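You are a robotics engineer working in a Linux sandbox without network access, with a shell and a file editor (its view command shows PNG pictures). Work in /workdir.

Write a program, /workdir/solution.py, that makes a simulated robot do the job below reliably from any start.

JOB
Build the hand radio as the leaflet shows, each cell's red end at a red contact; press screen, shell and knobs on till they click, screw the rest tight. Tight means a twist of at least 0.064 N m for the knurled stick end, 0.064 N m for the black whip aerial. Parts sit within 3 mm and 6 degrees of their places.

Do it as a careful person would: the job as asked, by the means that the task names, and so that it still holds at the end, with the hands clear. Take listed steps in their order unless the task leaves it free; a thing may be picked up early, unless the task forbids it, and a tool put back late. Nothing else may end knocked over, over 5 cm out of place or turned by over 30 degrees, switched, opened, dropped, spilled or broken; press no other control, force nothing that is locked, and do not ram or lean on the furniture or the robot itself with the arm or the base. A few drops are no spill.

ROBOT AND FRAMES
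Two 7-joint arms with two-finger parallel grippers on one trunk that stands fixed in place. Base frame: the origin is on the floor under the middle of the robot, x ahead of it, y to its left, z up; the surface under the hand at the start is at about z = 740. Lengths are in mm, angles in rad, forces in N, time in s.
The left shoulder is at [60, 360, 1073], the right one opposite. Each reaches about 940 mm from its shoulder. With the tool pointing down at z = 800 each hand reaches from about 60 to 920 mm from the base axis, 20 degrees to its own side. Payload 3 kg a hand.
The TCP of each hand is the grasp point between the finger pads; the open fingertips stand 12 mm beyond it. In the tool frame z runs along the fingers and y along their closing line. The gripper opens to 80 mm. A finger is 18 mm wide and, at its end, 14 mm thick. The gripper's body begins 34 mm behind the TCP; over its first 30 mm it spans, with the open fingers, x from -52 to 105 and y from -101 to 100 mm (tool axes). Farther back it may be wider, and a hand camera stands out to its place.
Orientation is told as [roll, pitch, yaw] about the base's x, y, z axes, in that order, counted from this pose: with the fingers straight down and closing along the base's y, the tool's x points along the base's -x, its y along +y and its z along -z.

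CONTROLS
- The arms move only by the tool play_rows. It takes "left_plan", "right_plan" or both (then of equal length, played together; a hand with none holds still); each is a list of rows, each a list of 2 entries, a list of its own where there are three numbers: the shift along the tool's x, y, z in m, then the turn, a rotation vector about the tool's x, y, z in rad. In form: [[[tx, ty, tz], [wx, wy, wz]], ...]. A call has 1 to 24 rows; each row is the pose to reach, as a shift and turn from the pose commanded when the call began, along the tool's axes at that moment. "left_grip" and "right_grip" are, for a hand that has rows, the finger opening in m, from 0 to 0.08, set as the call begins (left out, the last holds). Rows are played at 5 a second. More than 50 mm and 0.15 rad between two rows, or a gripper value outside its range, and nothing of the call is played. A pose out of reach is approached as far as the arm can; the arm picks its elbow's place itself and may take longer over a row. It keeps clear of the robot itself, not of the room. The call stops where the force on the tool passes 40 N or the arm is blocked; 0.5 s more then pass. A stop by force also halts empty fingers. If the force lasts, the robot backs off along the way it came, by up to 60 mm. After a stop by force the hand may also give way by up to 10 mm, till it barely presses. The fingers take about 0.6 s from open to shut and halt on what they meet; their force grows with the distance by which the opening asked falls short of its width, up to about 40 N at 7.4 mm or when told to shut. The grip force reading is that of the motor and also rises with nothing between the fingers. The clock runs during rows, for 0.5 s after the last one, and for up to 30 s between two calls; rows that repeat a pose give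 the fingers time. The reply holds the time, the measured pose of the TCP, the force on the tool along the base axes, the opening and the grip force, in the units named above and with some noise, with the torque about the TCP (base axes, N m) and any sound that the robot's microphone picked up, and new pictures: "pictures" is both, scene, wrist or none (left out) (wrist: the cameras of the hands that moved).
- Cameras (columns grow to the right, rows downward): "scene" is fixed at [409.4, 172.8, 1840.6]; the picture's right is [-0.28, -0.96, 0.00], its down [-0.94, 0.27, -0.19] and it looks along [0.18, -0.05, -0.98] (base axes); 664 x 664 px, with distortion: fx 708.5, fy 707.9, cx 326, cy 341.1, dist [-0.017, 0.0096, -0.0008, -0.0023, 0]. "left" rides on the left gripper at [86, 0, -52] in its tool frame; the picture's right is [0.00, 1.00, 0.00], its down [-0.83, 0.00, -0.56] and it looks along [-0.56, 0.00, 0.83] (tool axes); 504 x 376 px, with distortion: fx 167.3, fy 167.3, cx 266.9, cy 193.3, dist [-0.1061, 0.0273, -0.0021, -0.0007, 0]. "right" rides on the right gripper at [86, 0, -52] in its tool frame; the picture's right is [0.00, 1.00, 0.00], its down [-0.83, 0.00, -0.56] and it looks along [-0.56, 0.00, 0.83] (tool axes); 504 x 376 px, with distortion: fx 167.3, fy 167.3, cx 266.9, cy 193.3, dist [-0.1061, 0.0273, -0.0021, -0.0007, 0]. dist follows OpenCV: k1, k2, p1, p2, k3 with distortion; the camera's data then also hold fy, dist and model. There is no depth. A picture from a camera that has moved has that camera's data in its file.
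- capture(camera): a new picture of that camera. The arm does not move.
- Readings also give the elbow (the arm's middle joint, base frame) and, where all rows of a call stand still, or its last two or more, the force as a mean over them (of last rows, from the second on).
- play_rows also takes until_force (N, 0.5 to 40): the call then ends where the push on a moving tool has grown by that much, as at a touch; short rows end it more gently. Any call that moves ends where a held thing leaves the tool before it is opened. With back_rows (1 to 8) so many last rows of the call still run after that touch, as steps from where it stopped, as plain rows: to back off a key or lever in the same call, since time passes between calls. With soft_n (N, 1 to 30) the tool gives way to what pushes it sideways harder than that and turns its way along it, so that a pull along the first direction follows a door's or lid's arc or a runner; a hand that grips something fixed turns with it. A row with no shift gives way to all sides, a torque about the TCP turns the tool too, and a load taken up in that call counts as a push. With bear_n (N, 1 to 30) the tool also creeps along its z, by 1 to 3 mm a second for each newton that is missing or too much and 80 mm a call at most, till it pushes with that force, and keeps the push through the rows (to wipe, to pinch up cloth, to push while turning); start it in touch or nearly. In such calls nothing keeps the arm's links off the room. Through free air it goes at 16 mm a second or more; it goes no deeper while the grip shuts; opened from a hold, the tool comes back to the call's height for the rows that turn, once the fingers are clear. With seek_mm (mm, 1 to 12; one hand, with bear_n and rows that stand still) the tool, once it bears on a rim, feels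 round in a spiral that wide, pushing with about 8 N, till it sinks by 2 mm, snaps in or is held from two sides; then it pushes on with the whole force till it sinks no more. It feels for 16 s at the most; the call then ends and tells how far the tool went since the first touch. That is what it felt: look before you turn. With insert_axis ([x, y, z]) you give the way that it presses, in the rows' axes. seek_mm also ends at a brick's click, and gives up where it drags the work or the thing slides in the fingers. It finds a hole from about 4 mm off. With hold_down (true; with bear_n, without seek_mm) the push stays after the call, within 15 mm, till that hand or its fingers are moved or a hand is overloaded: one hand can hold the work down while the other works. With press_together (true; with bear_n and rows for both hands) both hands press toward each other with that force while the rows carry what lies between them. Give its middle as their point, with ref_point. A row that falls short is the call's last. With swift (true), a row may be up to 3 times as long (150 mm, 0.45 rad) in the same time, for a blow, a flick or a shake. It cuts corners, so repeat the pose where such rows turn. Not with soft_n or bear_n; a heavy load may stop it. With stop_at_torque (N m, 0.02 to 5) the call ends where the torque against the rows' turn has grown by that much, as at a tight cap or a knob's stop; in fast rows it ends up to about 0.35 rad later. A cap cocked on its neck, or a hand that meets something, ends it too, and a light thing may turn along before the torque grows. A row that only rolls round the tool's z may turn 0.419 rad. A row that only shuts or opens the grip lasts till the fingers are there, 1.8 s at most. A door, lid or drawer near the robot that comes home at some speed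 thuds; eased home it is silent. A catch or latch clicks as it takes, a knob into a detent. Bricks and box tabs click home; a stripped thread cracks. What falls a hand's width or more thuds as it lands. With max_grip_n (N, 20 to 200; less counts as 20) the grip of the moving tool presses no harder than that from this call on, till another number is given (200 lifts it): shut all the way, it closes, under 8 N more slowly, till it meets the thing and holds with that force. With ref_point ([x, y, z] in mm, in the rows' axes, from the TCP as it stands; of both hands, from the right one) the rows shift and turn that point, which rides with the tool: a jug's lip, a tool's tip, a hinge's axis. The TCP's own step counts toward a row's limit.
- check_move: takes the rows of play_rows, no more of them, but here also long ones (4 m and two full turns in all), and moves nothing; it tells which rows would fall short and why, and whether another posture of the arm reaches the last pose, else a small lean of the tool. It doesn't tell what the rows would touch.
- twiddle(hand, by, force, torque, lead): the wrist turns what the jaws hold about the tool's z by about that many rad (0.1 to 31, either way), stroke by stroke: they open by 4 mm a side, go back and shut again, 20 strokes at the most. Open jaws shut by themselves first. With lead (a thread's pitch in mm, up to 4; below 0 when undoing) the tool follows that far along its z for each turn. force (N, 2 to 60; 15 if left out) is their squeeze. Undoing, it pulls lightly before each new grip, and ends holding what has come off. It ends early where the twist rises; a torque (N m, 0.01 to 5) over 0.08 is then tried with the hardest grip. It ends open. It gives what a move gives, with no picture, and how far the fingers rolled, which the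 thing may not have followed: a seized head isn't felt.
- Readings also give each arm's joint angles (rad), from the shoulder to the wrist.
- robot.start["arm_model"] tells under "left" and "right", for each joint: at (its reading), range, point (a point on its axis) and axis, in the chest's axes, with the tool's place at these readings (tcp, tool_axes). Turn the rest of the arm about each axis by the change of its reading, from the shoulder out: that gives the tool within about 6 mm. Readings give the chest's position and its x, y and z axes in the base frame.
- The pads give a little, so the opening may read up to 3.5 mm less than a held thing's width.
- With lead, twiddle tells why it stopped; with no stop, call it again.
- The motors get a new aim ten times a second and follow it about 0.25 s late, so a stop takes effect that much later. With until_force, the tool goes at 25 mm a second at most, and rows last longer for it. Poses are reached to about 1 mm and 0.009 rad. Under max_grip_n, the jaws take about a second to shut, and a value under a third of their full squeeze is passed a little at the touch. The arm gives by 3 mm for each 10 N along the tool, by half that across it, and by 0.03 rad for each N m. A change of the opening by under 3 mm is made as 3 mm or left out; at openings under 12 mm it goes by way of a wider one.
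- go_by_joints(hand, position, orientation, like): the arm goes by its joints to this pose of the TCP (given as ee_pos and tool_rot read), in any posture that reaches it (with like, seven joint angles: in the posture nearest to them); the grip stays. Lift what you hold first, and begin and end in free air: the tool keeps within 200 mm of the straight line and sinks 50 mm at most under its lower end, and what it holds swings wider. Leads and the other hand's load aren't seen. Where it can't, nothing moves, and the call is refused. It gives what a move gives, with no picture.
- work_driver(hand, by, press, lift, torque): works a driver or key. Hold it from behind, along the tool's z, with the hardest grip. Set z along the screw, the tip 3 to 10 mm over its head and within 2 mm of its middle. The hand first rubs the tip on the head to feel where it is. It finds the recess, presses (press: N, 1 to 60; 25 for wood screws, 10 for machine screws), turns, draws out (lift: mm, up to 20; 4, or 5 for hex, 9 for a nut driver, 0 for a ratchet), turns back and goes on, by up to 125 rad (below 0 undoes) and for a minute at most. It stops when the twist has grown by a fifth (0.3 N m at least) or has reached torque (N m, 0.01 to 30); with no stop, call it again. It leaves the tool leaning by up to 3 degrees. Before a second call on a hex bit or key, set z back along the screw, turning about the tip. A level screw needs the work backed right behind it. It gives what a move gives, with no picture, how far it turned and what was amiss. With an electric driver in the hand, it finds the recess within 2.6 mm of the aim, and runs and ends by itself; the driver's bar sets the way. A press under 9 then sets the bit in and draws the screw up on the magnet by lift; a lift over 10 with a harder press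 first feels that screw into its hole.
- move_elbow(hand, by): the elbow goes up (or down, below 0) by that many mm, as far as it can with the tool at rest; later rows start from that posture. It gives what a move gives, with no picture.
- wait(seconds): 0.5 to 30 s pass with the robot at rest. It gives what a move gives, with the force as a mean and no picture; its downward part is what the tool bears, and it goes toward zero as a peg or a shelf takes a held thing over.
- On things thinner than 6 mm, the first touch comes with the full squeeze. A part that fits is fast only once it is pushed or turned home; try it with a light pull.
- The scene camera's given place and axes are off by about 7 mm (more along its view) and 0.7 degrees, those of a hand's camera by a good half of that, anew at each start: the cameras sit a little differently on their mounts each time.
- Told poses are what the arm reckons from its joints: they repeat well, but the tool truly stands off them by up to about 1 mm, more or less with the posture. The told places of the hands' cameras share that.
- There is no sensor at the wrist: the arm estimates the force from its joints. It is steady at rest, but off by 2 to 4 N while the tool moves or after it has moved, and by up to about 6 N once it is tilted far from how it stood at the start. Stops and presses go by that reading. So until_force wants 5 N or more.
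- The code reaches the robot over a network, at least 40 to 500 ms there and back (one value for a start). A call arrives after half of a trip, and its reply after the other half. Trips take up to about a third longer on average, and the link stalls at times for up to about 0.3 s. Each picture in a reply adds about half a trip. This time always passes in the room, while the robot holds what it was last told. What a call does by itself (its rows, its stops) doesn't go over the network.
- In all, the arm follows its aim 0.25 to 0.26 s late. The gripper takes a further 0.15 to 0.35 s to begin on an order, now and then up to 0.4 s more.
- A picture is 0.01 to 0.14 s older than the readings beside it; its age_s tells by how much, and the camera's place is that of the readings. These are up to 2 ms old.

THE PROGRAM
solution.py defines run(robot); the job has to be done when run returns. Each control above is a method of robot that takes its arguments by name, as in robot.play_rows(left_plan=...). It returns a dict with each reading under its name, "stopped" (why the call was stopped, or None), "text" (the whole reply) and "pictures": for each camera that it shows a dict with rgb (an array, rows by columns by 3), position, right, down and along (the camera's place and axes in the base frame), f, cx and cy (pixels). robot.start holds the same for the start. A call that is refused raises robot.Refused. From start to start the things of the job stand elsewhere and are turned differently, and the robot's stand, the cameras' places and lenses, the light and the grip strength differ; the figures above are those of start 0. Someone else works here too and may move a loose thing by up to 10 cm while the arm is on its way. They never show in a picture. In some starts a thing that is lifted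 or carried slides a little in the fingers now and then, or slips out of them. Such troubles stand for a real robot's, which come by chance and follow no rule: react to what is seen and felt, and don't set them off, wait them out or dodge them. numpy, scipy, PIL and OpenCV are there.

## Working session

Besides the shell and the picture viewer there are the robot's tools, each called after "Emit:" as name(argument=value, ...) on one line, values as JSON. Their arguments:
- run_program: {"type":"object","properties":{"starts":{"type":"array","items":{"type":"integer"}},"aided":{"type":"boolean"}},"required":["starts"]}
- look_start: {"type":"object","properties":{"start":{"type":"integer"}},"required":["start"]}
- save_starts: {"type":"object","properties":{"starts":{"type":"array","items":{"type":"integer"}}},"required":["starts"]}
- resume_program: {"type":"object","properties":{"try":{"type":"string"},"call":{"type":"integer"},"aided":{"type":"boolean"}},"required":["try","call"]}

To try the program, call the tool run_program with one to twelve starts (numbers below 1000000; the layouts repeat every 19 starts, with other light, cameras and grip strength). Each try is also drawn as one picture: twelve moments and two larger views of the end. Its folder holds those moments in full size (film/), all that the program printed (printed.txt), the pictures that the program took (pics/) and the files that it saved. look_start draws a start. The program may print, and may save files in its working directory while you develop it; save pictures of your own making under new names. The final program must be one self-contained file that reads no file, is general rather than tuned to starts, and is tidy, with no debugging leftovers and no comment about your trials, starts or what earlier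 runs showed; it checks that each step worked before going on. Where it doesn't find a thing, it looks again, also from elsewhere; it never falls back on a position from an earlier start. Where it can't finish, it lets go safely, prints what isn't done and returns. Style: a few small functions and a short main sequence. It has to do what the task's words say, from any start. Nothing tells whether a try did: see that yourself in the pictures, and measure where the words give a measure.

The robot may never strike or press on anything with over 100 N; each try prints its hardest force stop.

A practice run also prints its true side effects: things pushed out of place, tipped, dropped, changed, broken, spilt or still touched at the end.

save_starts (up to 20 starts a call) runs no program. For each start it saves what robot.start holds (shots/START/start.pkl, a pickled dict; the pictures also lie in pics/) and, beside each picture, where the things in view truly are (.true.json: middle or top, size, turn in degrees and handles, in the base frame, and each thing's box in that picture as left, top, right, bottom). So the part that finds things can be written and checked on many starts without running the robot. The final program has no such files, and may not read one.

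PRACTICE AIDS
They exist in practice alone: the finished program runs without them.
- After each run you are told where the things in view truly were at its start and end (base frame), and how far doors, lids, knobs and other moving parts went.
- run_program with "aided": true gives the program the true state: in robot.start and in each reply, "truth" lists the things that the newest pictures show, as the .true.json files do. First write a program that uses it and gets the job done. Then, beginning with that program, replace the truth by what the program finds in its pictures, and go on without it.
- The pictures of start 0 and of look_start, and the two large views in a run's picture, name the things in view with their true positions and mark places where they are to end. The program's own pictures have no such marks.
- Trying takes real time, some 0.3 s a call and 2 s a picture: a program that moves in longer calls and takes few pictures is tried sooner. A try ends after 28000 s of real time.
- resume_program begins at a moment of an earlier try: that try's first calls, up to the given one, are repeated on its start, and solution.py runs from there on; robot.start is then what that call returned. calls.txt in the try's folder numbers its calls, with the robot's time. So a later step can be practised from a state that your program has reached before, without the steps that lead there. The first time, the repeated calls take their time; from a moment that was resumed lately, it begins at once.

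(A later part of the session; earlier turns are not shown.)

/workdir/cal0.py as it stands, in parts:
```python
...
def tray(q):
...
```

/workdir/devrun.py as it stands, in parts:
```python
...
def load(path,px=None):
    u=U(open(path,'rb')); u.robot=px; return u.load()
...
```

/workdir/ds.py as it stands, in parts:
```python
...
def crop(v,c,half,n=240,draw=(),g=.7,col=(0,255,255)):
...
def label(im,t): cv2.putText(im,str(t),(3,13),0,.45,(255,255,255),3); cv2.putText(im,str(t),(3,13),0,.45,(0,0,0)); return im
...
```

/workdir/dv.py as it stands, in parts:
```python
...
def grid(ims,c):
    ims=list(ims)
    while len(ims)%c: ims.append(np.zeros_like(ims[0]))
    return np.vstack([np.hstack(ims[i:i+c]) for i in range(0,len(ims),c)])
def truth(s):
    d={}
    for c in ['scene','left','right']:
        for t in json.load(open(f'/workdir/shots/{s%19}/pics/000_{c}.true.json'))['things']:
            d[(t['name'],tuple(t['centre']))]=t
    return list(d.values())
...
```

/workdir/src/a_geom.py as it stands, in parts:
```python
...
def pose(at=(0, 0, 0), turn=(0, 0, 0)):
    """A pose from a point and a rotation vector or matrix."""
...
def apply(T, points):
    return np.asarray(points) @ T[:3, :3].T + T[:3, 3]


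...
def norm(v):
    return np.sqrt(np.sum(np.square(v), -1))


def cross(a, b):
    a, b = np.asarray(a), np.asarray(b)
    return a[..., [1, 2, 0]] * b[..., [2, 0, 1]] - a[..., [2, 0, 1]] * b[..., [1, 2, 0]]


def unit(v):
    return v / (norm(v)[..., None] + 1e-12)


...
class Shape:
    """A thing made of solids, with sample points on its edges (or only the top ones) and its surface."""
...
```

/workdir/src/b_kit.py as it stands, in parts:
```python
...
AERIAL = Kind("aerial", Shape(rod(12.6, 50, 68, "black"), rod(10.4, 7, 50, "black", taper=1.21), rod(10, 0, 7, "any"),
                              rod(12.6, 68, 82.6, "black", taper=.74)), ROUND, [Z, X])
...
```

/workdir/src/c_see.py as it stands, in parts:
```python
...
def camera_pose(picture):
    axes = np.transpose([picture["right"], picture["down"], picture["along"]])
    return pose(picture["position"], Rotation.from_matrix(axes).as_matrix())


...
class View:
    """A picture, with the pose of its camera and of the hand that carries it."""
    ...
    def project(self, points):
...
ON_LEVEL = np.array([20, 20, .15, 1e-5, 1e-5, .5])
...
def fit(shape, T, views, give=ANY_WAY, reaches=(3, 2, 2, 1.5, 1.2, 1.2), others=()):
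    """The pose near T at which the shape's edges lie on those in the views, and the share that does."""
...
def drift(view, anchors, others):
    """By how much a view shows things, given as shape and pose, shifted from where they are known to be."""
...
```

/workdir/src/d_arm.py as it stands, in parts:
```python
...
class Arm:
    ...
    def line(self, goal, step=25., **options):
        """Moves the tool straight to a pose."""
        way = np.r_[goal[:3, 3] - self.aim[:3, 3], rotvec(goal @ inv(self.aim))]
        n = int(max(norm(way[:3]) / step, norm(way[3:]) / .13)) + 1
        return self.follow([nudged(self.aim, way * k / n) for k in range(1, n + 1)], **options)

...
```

```bash
cd /workdir; grep -hE "^#.* (plan|pick|gripped|aim|down|seek|push|twiddle|torque) " runs/009_start3/trace.txt runs/011_start9/trace.txt runs/011_start3/trace.txt runs/011_start7/trace.txt | cut -c1-215 | head -110
```

```text
#195 plan right 0.667 [ 8.98  0.58 36.2 ] 1.41e-06 1.42e-06
#198 pick cell right stroke 22 drift [ 0.22 -0.12 -0.02] 0.624
#200 gripped 16.6 of 18.1 (array([-1.15, -0.33,  1.25]), array([ 0.3 , -6.65, 15.34]), 0.56)
#204 aim [-0.17 -0.18 -0.2 ] 0.879 in hand (array([-1.13, -0.22,  1.57]), array([  1.59, -13.74,   3.51]), 0.57)
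#207 down [ 0.43 -0.1   5.42] [-0.6  0.9  1.4] stopped in row 10 (right hand): the force on the tool changed by as much as was asked; the commanded pose now lies on the row's line, as far along as the tool got
#208 seek [-0.27 -0.4   1.42] [ 0.  -6.9  9.4] None
#218 plan right 0.981 [ 7.65  4.71 28.66] 0.175 0.0507
#221 pick cell right stroke 22 drift [-0.12  0.25 -0.04] 0.581
#223 gripped 16.6 of 18.1 (array([-1.02,  0.13,  0.51]), array([ -0.08, -13.05,  -1.1 ]), 0.62)
#227 aim [ 0.17  0.41 -0.04] 0.836 in hand (array([-0.88,  0.01,  0.18]), array([-0.43, -5.93,  2.94]), 0.55)
#230 down [ 0.01 -0.3   0.46] [-0.7  1.8  1.9] stopped in row 11 (right hand): the force on the tool changed by as much as was asked; the commanded pose now lies on the row's line, as far along as the tool got
#231 push [0.51 0.2  0.36] [-4.8  0.4 13.6] None
#239 plan left 0.537 [ 0.  -0.  20.8] 1.41e-06 1.41e-06
#241 pick sender left stroke 22 drift [-0.49 -0.3  -0.02] 0.57
#243 gripped 15.3 of 15.6 (array([-0.04,  0.05, -0.04]), array([  0.27, -13.34,   2.15]), 0.5)
#247 aim [-0.75  0.77 -0.  ] 0.713 in hand (array([-0.26, -0.01,  0.35]), array([-2.46, -9.07, -4.77]), 0.44)
#250 down [ 0.61 -0.14  0.39] [0.6 0.4 2.1] stopped in row 8 (left hand): the force on the tool changed by as much as was asked; the commanded pose now lies on the row's line, as far along as the tool got
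#251 push [ 0.81 -0.34  0.19] [-1.5  1.6  6.9] None
#261 plan right 1.09 [-0.   -0.   20.75] 1.41e-06 1.41e-06
#265 pick speaker right stroke 22 drift [ 0.05 -0.52 -0.01] 0.583
#267 gripped 16.8 of 17.8 (array([-0.33,  0.21,  0.2 ]), array([ -1.45, -15.42,  -0.03]), 0.65)
#273 aim [0.53 0.42 0.01] 0.789 in hand (array([-0.78,  0.08,  0.59]), array([  4.42, -14.2 ,  -0.  ]), 0.64)
#276 down [0.19 0.3  5.87] [-0.6  0.1  1. ] stopped in row 5 (right hand): the force on the tool changed by as much as was asked; the commanded pose now lies on the row's line, as far along as the tool got
#277 seek [-0.81 -0.2   0.27] [-0.2  0.6  3.1] stopped in row 1 (right hand): it sank and bears again, or is held from two sides; the commanded pose is now the measured one
#285 plan right 2.48 [13.   0.  16.9] 1.41e-06 1.41e-06
#288 pick board right stroke 22 drift [ 0.65 -0.17  0.05] 0.717
#290 gripped 28.8 of 30 (array([ 0.04,  0.5 , -0.9 ]), array([-5.49, -0.13, -2.14]), 0.62)
#296 aim [0.18 0.75 0.04] 0.793 in hand (array([-0.69, -0.01, -0.58]), array([ -4.62, -16.68,  -1.14]), 0.64)
#299 down [ 0.06 -0.04  0.7 ] [-0.7  0.6  1.9] stopped in row 8 (right hand): the force on the tool changed by as much as was asked; the commanded pose now lies on the row's line, as far along as the tool got
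#300 push [0.46 0.06 0.6 ] [-2.5 -0.4  7.6] None
#308 plan left 0.901 [ 0.  -2.  25.5] 1.41e-06 1.41e-06
#312 pick screen left stroke 22 drift [-0.14  0.3   0.03] 0.577
#314 gripped 27.1 of 27.6 (array([-0.36, -0.2 ,  0.1 ]), array([ 5.19, -7.84,  3.43]), 0.54)
#318 aim [-0.63  0.72  0.01] 0.716 in hand (array([-1.09, -0.18,  0.46]), array([ -3.98, -12.63,   2.47]), 0.58)
#321 down [-0.21  0.41  2.01] [0.8 2.2 2. ] stopped in row 8 (left hand): the force on the tool changed by as much as was asked; the commanded pose now lies on the row's line, as far along as the tool got
#322 push [ 0.59 -0.39  0.51] [-6.2  8.4 24.2] None
#32 plan upper shell right 0.619 [20.8 -0.  37.8] 1.42e-06 1.41e-06 3.33e-08
#34 pick upper shell right stroke 22 drift [ 0.38 -0.09 -0.06] 0.875
#36 gripped 19.5 of 19.4 (array([-0.12,  0.22, -0.39]), array([-2.,  0., -0.]), 0.81)
#39 aim [0. 0. 0.] 0 in hand (array([-0.19,  0.12, -0.98]), array([-2., -2.,  2.]), 0.81)
#42 down [ 0.64 -0.42  0.34] [0.6 0.9 1.5] w 19.5 ): the force on the tool changed by as much as was asked; the []
#43 push [ 0.34 -0.12 -0.96] [-9.8 -5.3 28.2] w 19.5  ['heard: snap']
#44 push [ 0.64 -0.02 -1.06] [-11.   -5.8  30.2] w 19.5  []
#34 plan sender left 0.534 [ 0.   0.  20.8] 1.41e-06 1.41e-06 4.21e-08
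#36 pick sender left stroke 22 drift [-0.38 -0.06 -0.01] 0.581
#38 gripped 15.3 of 15.6 (array([-0.44,  0.28,  0.22]), array([-4., -7.,  0.]), 0.47)
#41 aim [-0.05 -0.25  0.06] 0.794 in hand (array([-0.23,  0.16, -0.08]), array([  3., -22.,  -6.]), 0.51)
#44 down [ 0.03 -0.38 -0.22] [0.2 2.5 2.4] w 15.3  the force on the tool changed by as much as was asked; the c []
#45 push [ 0.13 -0.48 -0.32] [-1.1  4.9  8.9] w 15.3  []
#55 plan aerial right 0.194 [-0.  0. 60.] 0.0254 1.41e-06 4.21e-08
#57 pick aerial right stroke 22 drift [ 1.64 -0.28  0.01] 0.535
#59 gripped 12 of 12.6 (array([ 0.42,  0.  , -0.8 ]), array([-23.,  14.,   0.]), 0.41)
#62 aim [0.1  0.49 0.03] 0.821 in hand (array([ 0.87,  0.5 , -1.15]), array([-13.,  13.,   1.]), 0.44)
#65 down [-0.24  0.    2.88] [-0.5  1.2  1.7] w 12 : the force on the tool changed by as much as was asked; the  []
#66 seek [ 2.06 -0.2   1.78] [-0.2  1.9  5. ] w 12.2  ['the right tool went since the first touch: [2.0, -0.4, -0.7]']
#68 push [ 2.36 -0.1   1.78] [-0.6  0.   5.6] w 12.2  []
#70 twiddle [1.16 0.   1.88] [0.2 1.  0.4] w 20.4  ['fingers rolled: 6.999', 'strokes: 3']
#70 torque [-0.15, 0.0, 0.0] None
#71 twiddle [0.36 0.2  1.68] [-0.6  0.2  1.2] w 21.2  ['fingers rolled: 6.999', 'strokes: 4']
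#71 torque [-0.12, -0.07, 0.01] None
#72 twiddle [0.56 0.6  1.08] [-1.1  0.6  1.1] w 20.4  ['fingers rolled: 6.999', 'strokes: 4']
#72 torque [-0.2, -0.13, 0.11] None
#73 twiddle [-0.64  0.    1.08] [-1.1  1.7  0.9] w 21.2 o the torque asked for ['fingers rolled: 3.857', 'strokes: 4']
#73 torque [-0.27, -0.16, -0.05] the twist at the wrist rose to the torque asked for
#34 plan sender left 0.616 [ 0.  -0.  23.8] 1.41e-06 1.42e-06 6.14e-08
#36 pick sender left stroke 22 drift [-0.2   0.09 -0.01] 0.725
#38 gripped 15.3 of 15.6 (array([-0.43,  0.18,  0.64]), array([ -4., -12.,  10.]), 0.55)
#41 aim [ 0.01 -0.02  0.04] 0.847 in hand (array([0.42, 0.14, 0.01]), array([ -1., -12.,   7.]), 0.51)
#44 down [ 0.46 -0.17  0.45] [1.  1.4 0.7] w 15.3  the force on the tool changed by as much as was asked; the c []
#45 push [ 0.56 -0.37  0.35] [-1.8  2.9  8.1] w 15.3  []
#55 plan aerial right 0.188 [-0. -0. 60.] 0.0259 1.42e-06 6.14e-08
#57 pick aerial right stroke 22 drift [-2.6  -0.24  0.01] 0.614
#59 gripped 11.9 of 12.6 (array([ 1.87,  0.99, -0.22]), array([15., 11.,  2.]), 0.58)
#62 aim [-0.22 -0.62  0.  ] 0.878 in hand (array([ 1.61, -0.08,  0.32]), array([11.,  7.,  1.]), 0.45)
#65 down [-0.44  0.3   9.3 ] [ 1.  -1.1  2. ] w 11.9 : the force on the tool changed by as much as was asked; the  []
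#66 seek [-1.14 -1.2   9.2 ] [1.5 1.5 4.2] w 11.9  ['the right tool went since the first touch: [-1.2, -1.5, 0.0]']
#68 push [-0.04 -1.    9.1 ] [-0.1 -1.7  4.4] w 11.9  []
#70 twiddle [-0.84 -0.5   6.6 ] [-0.2 -1.3  1.4] w 0  ['fingers rolled: 1.047', 'strokes: 1']
#70 torque [0.12, 0.0, 0.24] the grip shut on nothing
```

```bash
cd /workdir; ls runs/011_start7/ runs/011_start7/pics | head -40; cat > t14.py <<'E'
from ds import *
import devrun,json,glob
from dv import truth
from f_find import *
from PIL import Image
def pic(f):
    p=json.load(open(f[:-4]+'.json')); p['rgb']=np.array(Image.open(f).convert('RGB')); return p
ims=[]
for s in (3,7):
    d=devrun.load(sorted(glob.glob(f'runs/011_start{s}/ck_*hoveraerial.pkl'))[0]); arms=d['state'][0]; arm=d['state'][2]
    t=[t for t in truth(s) if 'aerial' in t['name']][0]; print(t)
    fs=sorted(glob.glob(f'runs/011_start{s}/pics/*_right.png'))[-6:-1]; print(fs)
    for f in fs:
        p=pic(f); 
        print({k:v for k,v in p.items() if k!='rgb'} if f==fs[0] and s==3 else '')
E
python t14.py
```

```text
runs/011_start7/:
calls.txt
ck_41_hoversender.pkl
ck_49_donesender.pkl
ck_62_hoveraerial.pkl
ck_75_doneaerial.pkl
film
film.png
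pics
printed.txt
solution.py
trace.txt

runs/011_start7/pics:
000_left.json
000_left.png
000_right.json
000_right.png
000_scene.json
000_scene.png
005_left.json
005_left.png
008_left.json
008_left.png
011_left.json
011_left.png
014_left.json
014_left.png
016_left.json
016_left.png
019_left.json
019_left.png
025_right.json
025_right.png
028_right.json
028_right.png
030_right.json
030_right.png
033_right.json
033_right.png
{'name': 'black whip aerial', 'centre': [755.0, -260.0, 790.0], 'size': [13.0, 13.0, 83.0], 'yaw': -90.0, 'tilt': 0, 'foot_top_z': [749.0, 832.0], 'box': [282, 193, 289, 215]}
['runs/011_start3/pics/069_right.png', 'runs/011_start3/pics/072_right.png', 'runs/011_start3/pics/074_right.png', 'runs/011_start3/pics/077_right.png', 'runs/011_start3/pics/081_right.png']
{'position': [706.2, -255.9, 860.2], 'right': [0.0011, 1.0, -0.0004], 'down': [0.6253, -0.0003, 0.7804], 'along': [0.7804, -0.0011, -0.6253], 'f': 167.3, 'cx': 266.9, 'cy': 193.3, 'fy': 167.3, 'dist': [-0.1061, 0.0273, -0.0021, -0.0007, 0], 'model': 'radial', 'age_s': 0.048}




{'name': 'black whip aerial', 'centre': [755.0, -110.0, 790.0], 'size': [13.0, 13.0, 83.0], 'yaw': -90.0, 'tilt': 0, 'foot_top_z': [749.0, 832.0], 'box': [262, 175, 269, 200]}
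['runs/011_start7/pics/071_right.png', 'runs/011_start7/pics/074_right.png', 'runs/011_start7/pics/077_right.png', 'runs/011_start7/pics/079_right.png', 'runs/011_start7/pics/083_right.png']
```

```bash
cd /workdir; cat > pv.py <<'E'
"""views from a run's pics with the calibrated mounts of a checkpoint"""
from ds import *
import devrun,json,glob
from dv import truth
from g_job import *
from PIL import Image
def pic(f):
    p=json.load(open(f[:-4]+'.json')); p['rgb']=np.array(Image.open(f).convert('RGB')); return p
def run_views(run,arms):
    out=[]
    for f in sorted(glob.glob(f'/workdir/runs/{run}/pics/*.png')):
        n,side=f.split('/')[-1][:-4].split('_')
        if side=='scene': continue
        arm=arms[side=='right']; p=pic(f); p0=pic(f'/workdir/runs/{run}/pics/000_{side}.png')
        told=pose((86,0,-52),np.transpose([[0,1,0],unit(np.array([-.83,0,-.56])),unit(np.array([-.56,0,.83]))]))
        c=camera_pose(p); tilt=np.radians(34); told=pose((86,0,-52),np.transpose([[0,1,0],[-np.cos(tilt),0,-np.sin(tilt)],[-np.sin(tilt),0,np.cos(tilt)]]))
        if getattr(arm,'told',None) is not None: told=arm.told
        tool=inv(arm.bias)@c@inv(told)
        v=View(p,tool@arm.mount,tool); v.n=int(n); v.side=side; out.append(v)
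    return out
E
cat > t14.py <<'E'
from pv import *
ims=[]
for s in (3,7):
    d=devrun.load(sorted(glob.glob(f'runs/011_start{s}/ck_*hoveraerial.pkl'))[0]); arms=d['state'][0]
    t=[t for t in truth(s) if 'aerial' in t['name']][0]
    vs=run_views(f'011_start{s}',arms)[-6:-1]
    T=pose(t['centre'])@pose(-AERIAL.shape.middle); T[2,3]=arms[0].bench.tray[2,3]
    T2,sh=fit(AERIAL.shape,T,vs[:3],ON_LEVEL); print(T2[:3,3],sh, arms[0].bench.tray[:3,3],[v.n for v in vs])
    T3,sh=fit(AERIAL.shape,T,vs[:3]); print(T3[:3,3],T3[:3,2]*1000,sh)
    for v in vs[:4]:
        c=apply(T2,AERIAL.shape.middle) if v is not vs[4] else 0
        ims.append(label(crop(v,c,52,n=330,draw=[(AERIAL.shape,T2)],g=.55),v.n))
cv2.imwrite('v/a.png',grid(ims,4))
E
python t14.py
```

```text
[ 753.46 -259.68  749.06] 0.37435917962418164 [ 649.62 -100.51  749.07] [69, 72, 74, 77, 81]
[ 755.19 -260.82  748.52] [-28.16  18.57 999.43] 0.4712613398023567
[ 755.98 -110.99  748.96] 0.378267787416451 [650.13  50.04 748.96] [71, 74, 77, 79, 83]
[ 754.49 -111.    746.34] [ 19.96  -0.57 999.8 ] 0.5433816092881671
```

View /workdir/v/a.png

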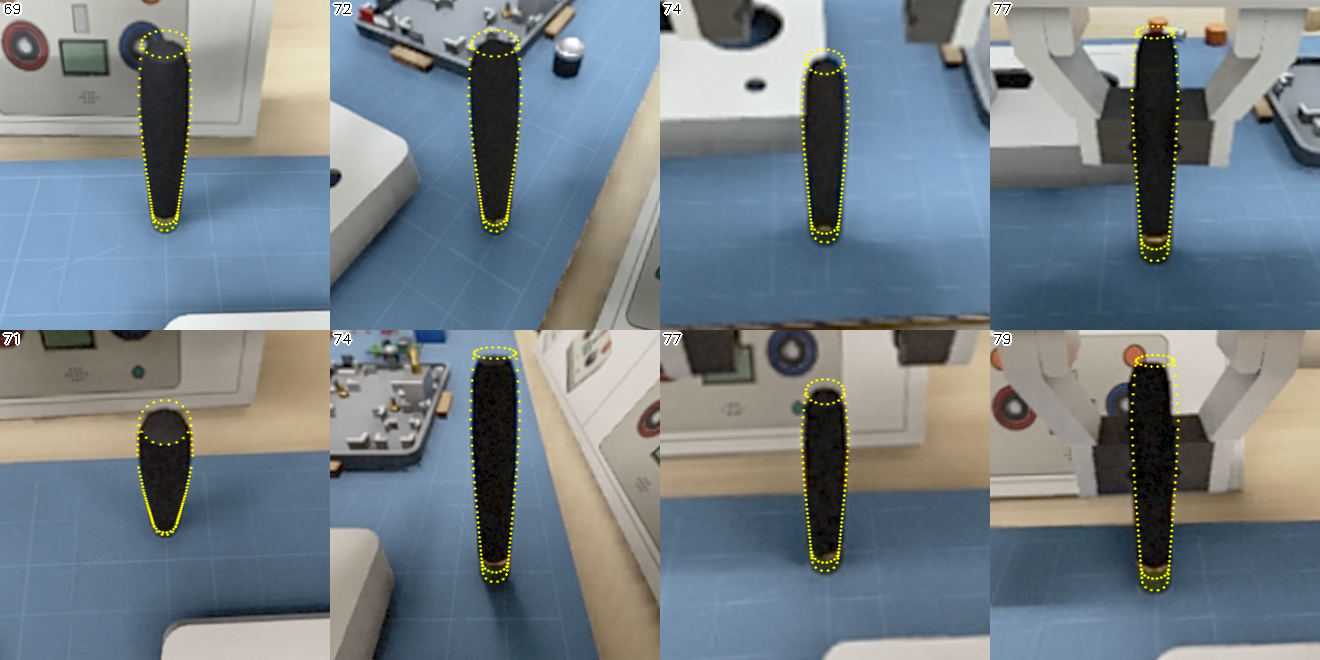

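```bash
cd /workdir; cat > t14.py <<'E'
from pv import *
ims=[]
for s in (3,7):
    d=devrun.load(sorted(glob.glob(f'runs/011_start{s}/ck_*hoveraerial.pkl'))[0]); arms=d['state'][0]
    t=[t for t in truth(s) if 'aerial' in t['name']][0]
    vs=run_views(f'011_start{s}',arms)[-6:-1]
    c=np.array(t['centre'],float); c[2]=749
    for v in vs[:4]:
        way=unit((c-v.eye)*[1,1,0]); side=cross(way,Z)
        u,z=np.meshgrid(np.arange(-12,12,.125),np.arange(95,-10,-.125))
        im=gam(cv2.remap(np.ascontiguousarray(v.picture['rgb'][...,::-1]),*v.project(c+u[...,None]*side+z[...,None]*Z).astype(np.float32).transpose(2,0,1),cv2.INTER_CUBIC),.5)
        for zz in range(0,90,10): cv2.line(im,(0,int((95-zz)*8)),(14,int((95-zz)*8)),(0,0,255)); cv2.putText(im,str(zz),(16,int((95-zz)*8)+4),0,.35,(0,0,255))
        for uu in (-6,6): cv2.line(im,(int((uu+12)*8),0),(int((uu+12)*8),840),(0,255,255))
        ims.append(label(im,f'{v.n} h{v.eye[2]-749:.0f} d{norm((c-v.eye)[:2]):.0f}'))
cv2.imwrite('v/a.png',grid(ims,8))
E
python t14.py
```

```text
(no output)
```

View /workdir/v/a.png

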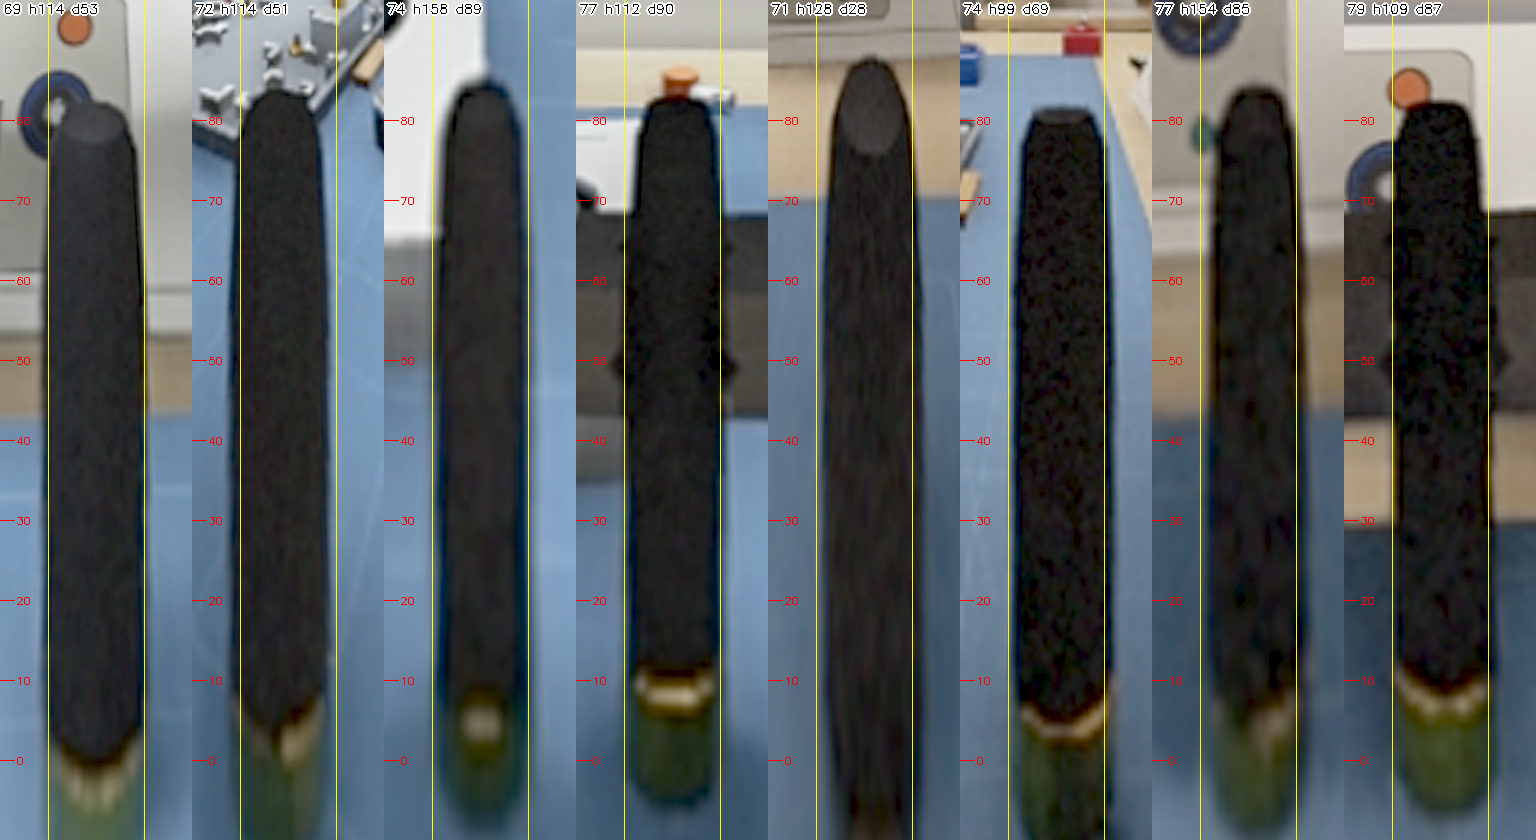

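```bash
cd /workdir; cat > t14.py <<'E'
from pv import *
import itertools
data=[]
for s in (3,7):
    d=devrun.load(sorted(glob.glob(f'runs/011_start{s}/ck_*hoveraerial.pkl'))[0]); arms=d['state'][0]
    t=[t for t in truth(s) if 'aerial' in t['name']][0]
    data.append((run_views(f'011_start{s}',arms)[-6:-1],pose((*t['centre'][:2],749))))
for dd,top,zb in [(12,81,13),(11.6,81,13),(12.3,81,13),(12,80.4,13),(12,81.6,13),(12,81,12),(12,81,14)]:
    sh=Shape(rod(dd,13,58,'black') if zb==13 else rod(dd,zb,58,'black'),rod(10.2,0,zb,'any'),rod(dd,58,top-3.5,'black',taper=10.2/dd),rod(10.2,top-3.5,top,'black',taper=.73))
    o=[]
    for vs,T in data:
        T2,s2=fit(sh,T,vs[:2],ON_LEVEL); T3,s3=fit(sh,T,vs[:2]); dr,s4=drift(vs[2],[(sh,T2)],[])
        o.append(f'{(T2-T)[:3,3]} {s2:.2f} | {(T3-T)[:3,3]} {T3[:2,2]*1000} {s3:.2f} | {dr[:2]} {s4:.2f}')
    print(dd,top,zb,*o,sep='\n   ')
E
python t14.py
```

```text
12
   81
   13
   [-1.75  0.07  0.12] 0.40 | [-0.21 -1.09  0.26] [-16.55  19.82] 0.44 | [0.36 0.24] 0.62
   [ 0.66 -0.94  0.09] 0.51 | [-0.44 -1.1   0.21] [15.49 -0.36] 0.51 | [-0.54 -0.06] 0.57
11.6
   81
   13
   [-1.58  0.06  0.09] 0.36 | [-0.32 -1.08  0.27] [-19.53  15.68] 0.39 | [0.19 0.24] 0.51
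   [ 0.23 -0.63  0.03] 0.39 | [-0.31 -0.77  0.06] [13.19 -0.65] 0.44 | [ 0.02 -0.09] 0.50
12.3
   81
   13
   [-1.55  0.23  0.12] 0.53 | [-1.34  0.19  0.29] [-5.1  4. ] 0.58 | [0.11 0.09] 0.66
   [ 0.71 -1.03  0.12] 0.58 | [ 0.47 -1.05  0.19] [ 4.69 -0.16] 0.54 | [-0.52 -0.04] 0.65
12
   80.4
   13
   [-1.8   0.03  0.08] 0.35 | [-1.42 -0.53  0.83] [-2.49 14.28] 0.41 | [-0.27  0.29] 0.57
   [ 1.15 -0.58  0.13] 0.40 | [-0.41 -1.16  0.71] [14.95  6.16] 0.50 | [-0.01 -0.36] 0.55
12
   81.6
   13
   [-1.75  0.08 -0.11] 0.38 | [-0.34 -1.04 -0.33] [-14.64  18.69] 0.47 | [1.19 0.21] 0.65
   [ 0.63 -1.23 -0.11] 0.43 | [-0.08 -0.94 -0.45] [12.04 -1.63] 0.53 | [-0.95  0.21] 0.63
12
   81
   12
   [-1.37  0.47  0.08] 0.39 | [-0.25 -0.95  0.25] [-17.66  15.29] 0.48 | [ 0.14 -0.12] 0.60
   [ 0.73 -1.16  0.15] 0.45 | [-0.43 -1.09  0.21] [16.18 -1.89] 0.49 | [-0.6   0.11] 0.59
12
   81
   14
   [-1.84  0.08  0.09] 0.41 | [-0.4  -1.24  0.26] [-17.09  17.96] 0.50 | [0.56 0.2 ] 0.60
   [ 0.61 -0.98  0.08] 0.49 | [-0.39 -1.16  0.2 ] [16.28 -0.72] 0.48 | [-0.38  0.09] 0.58
```

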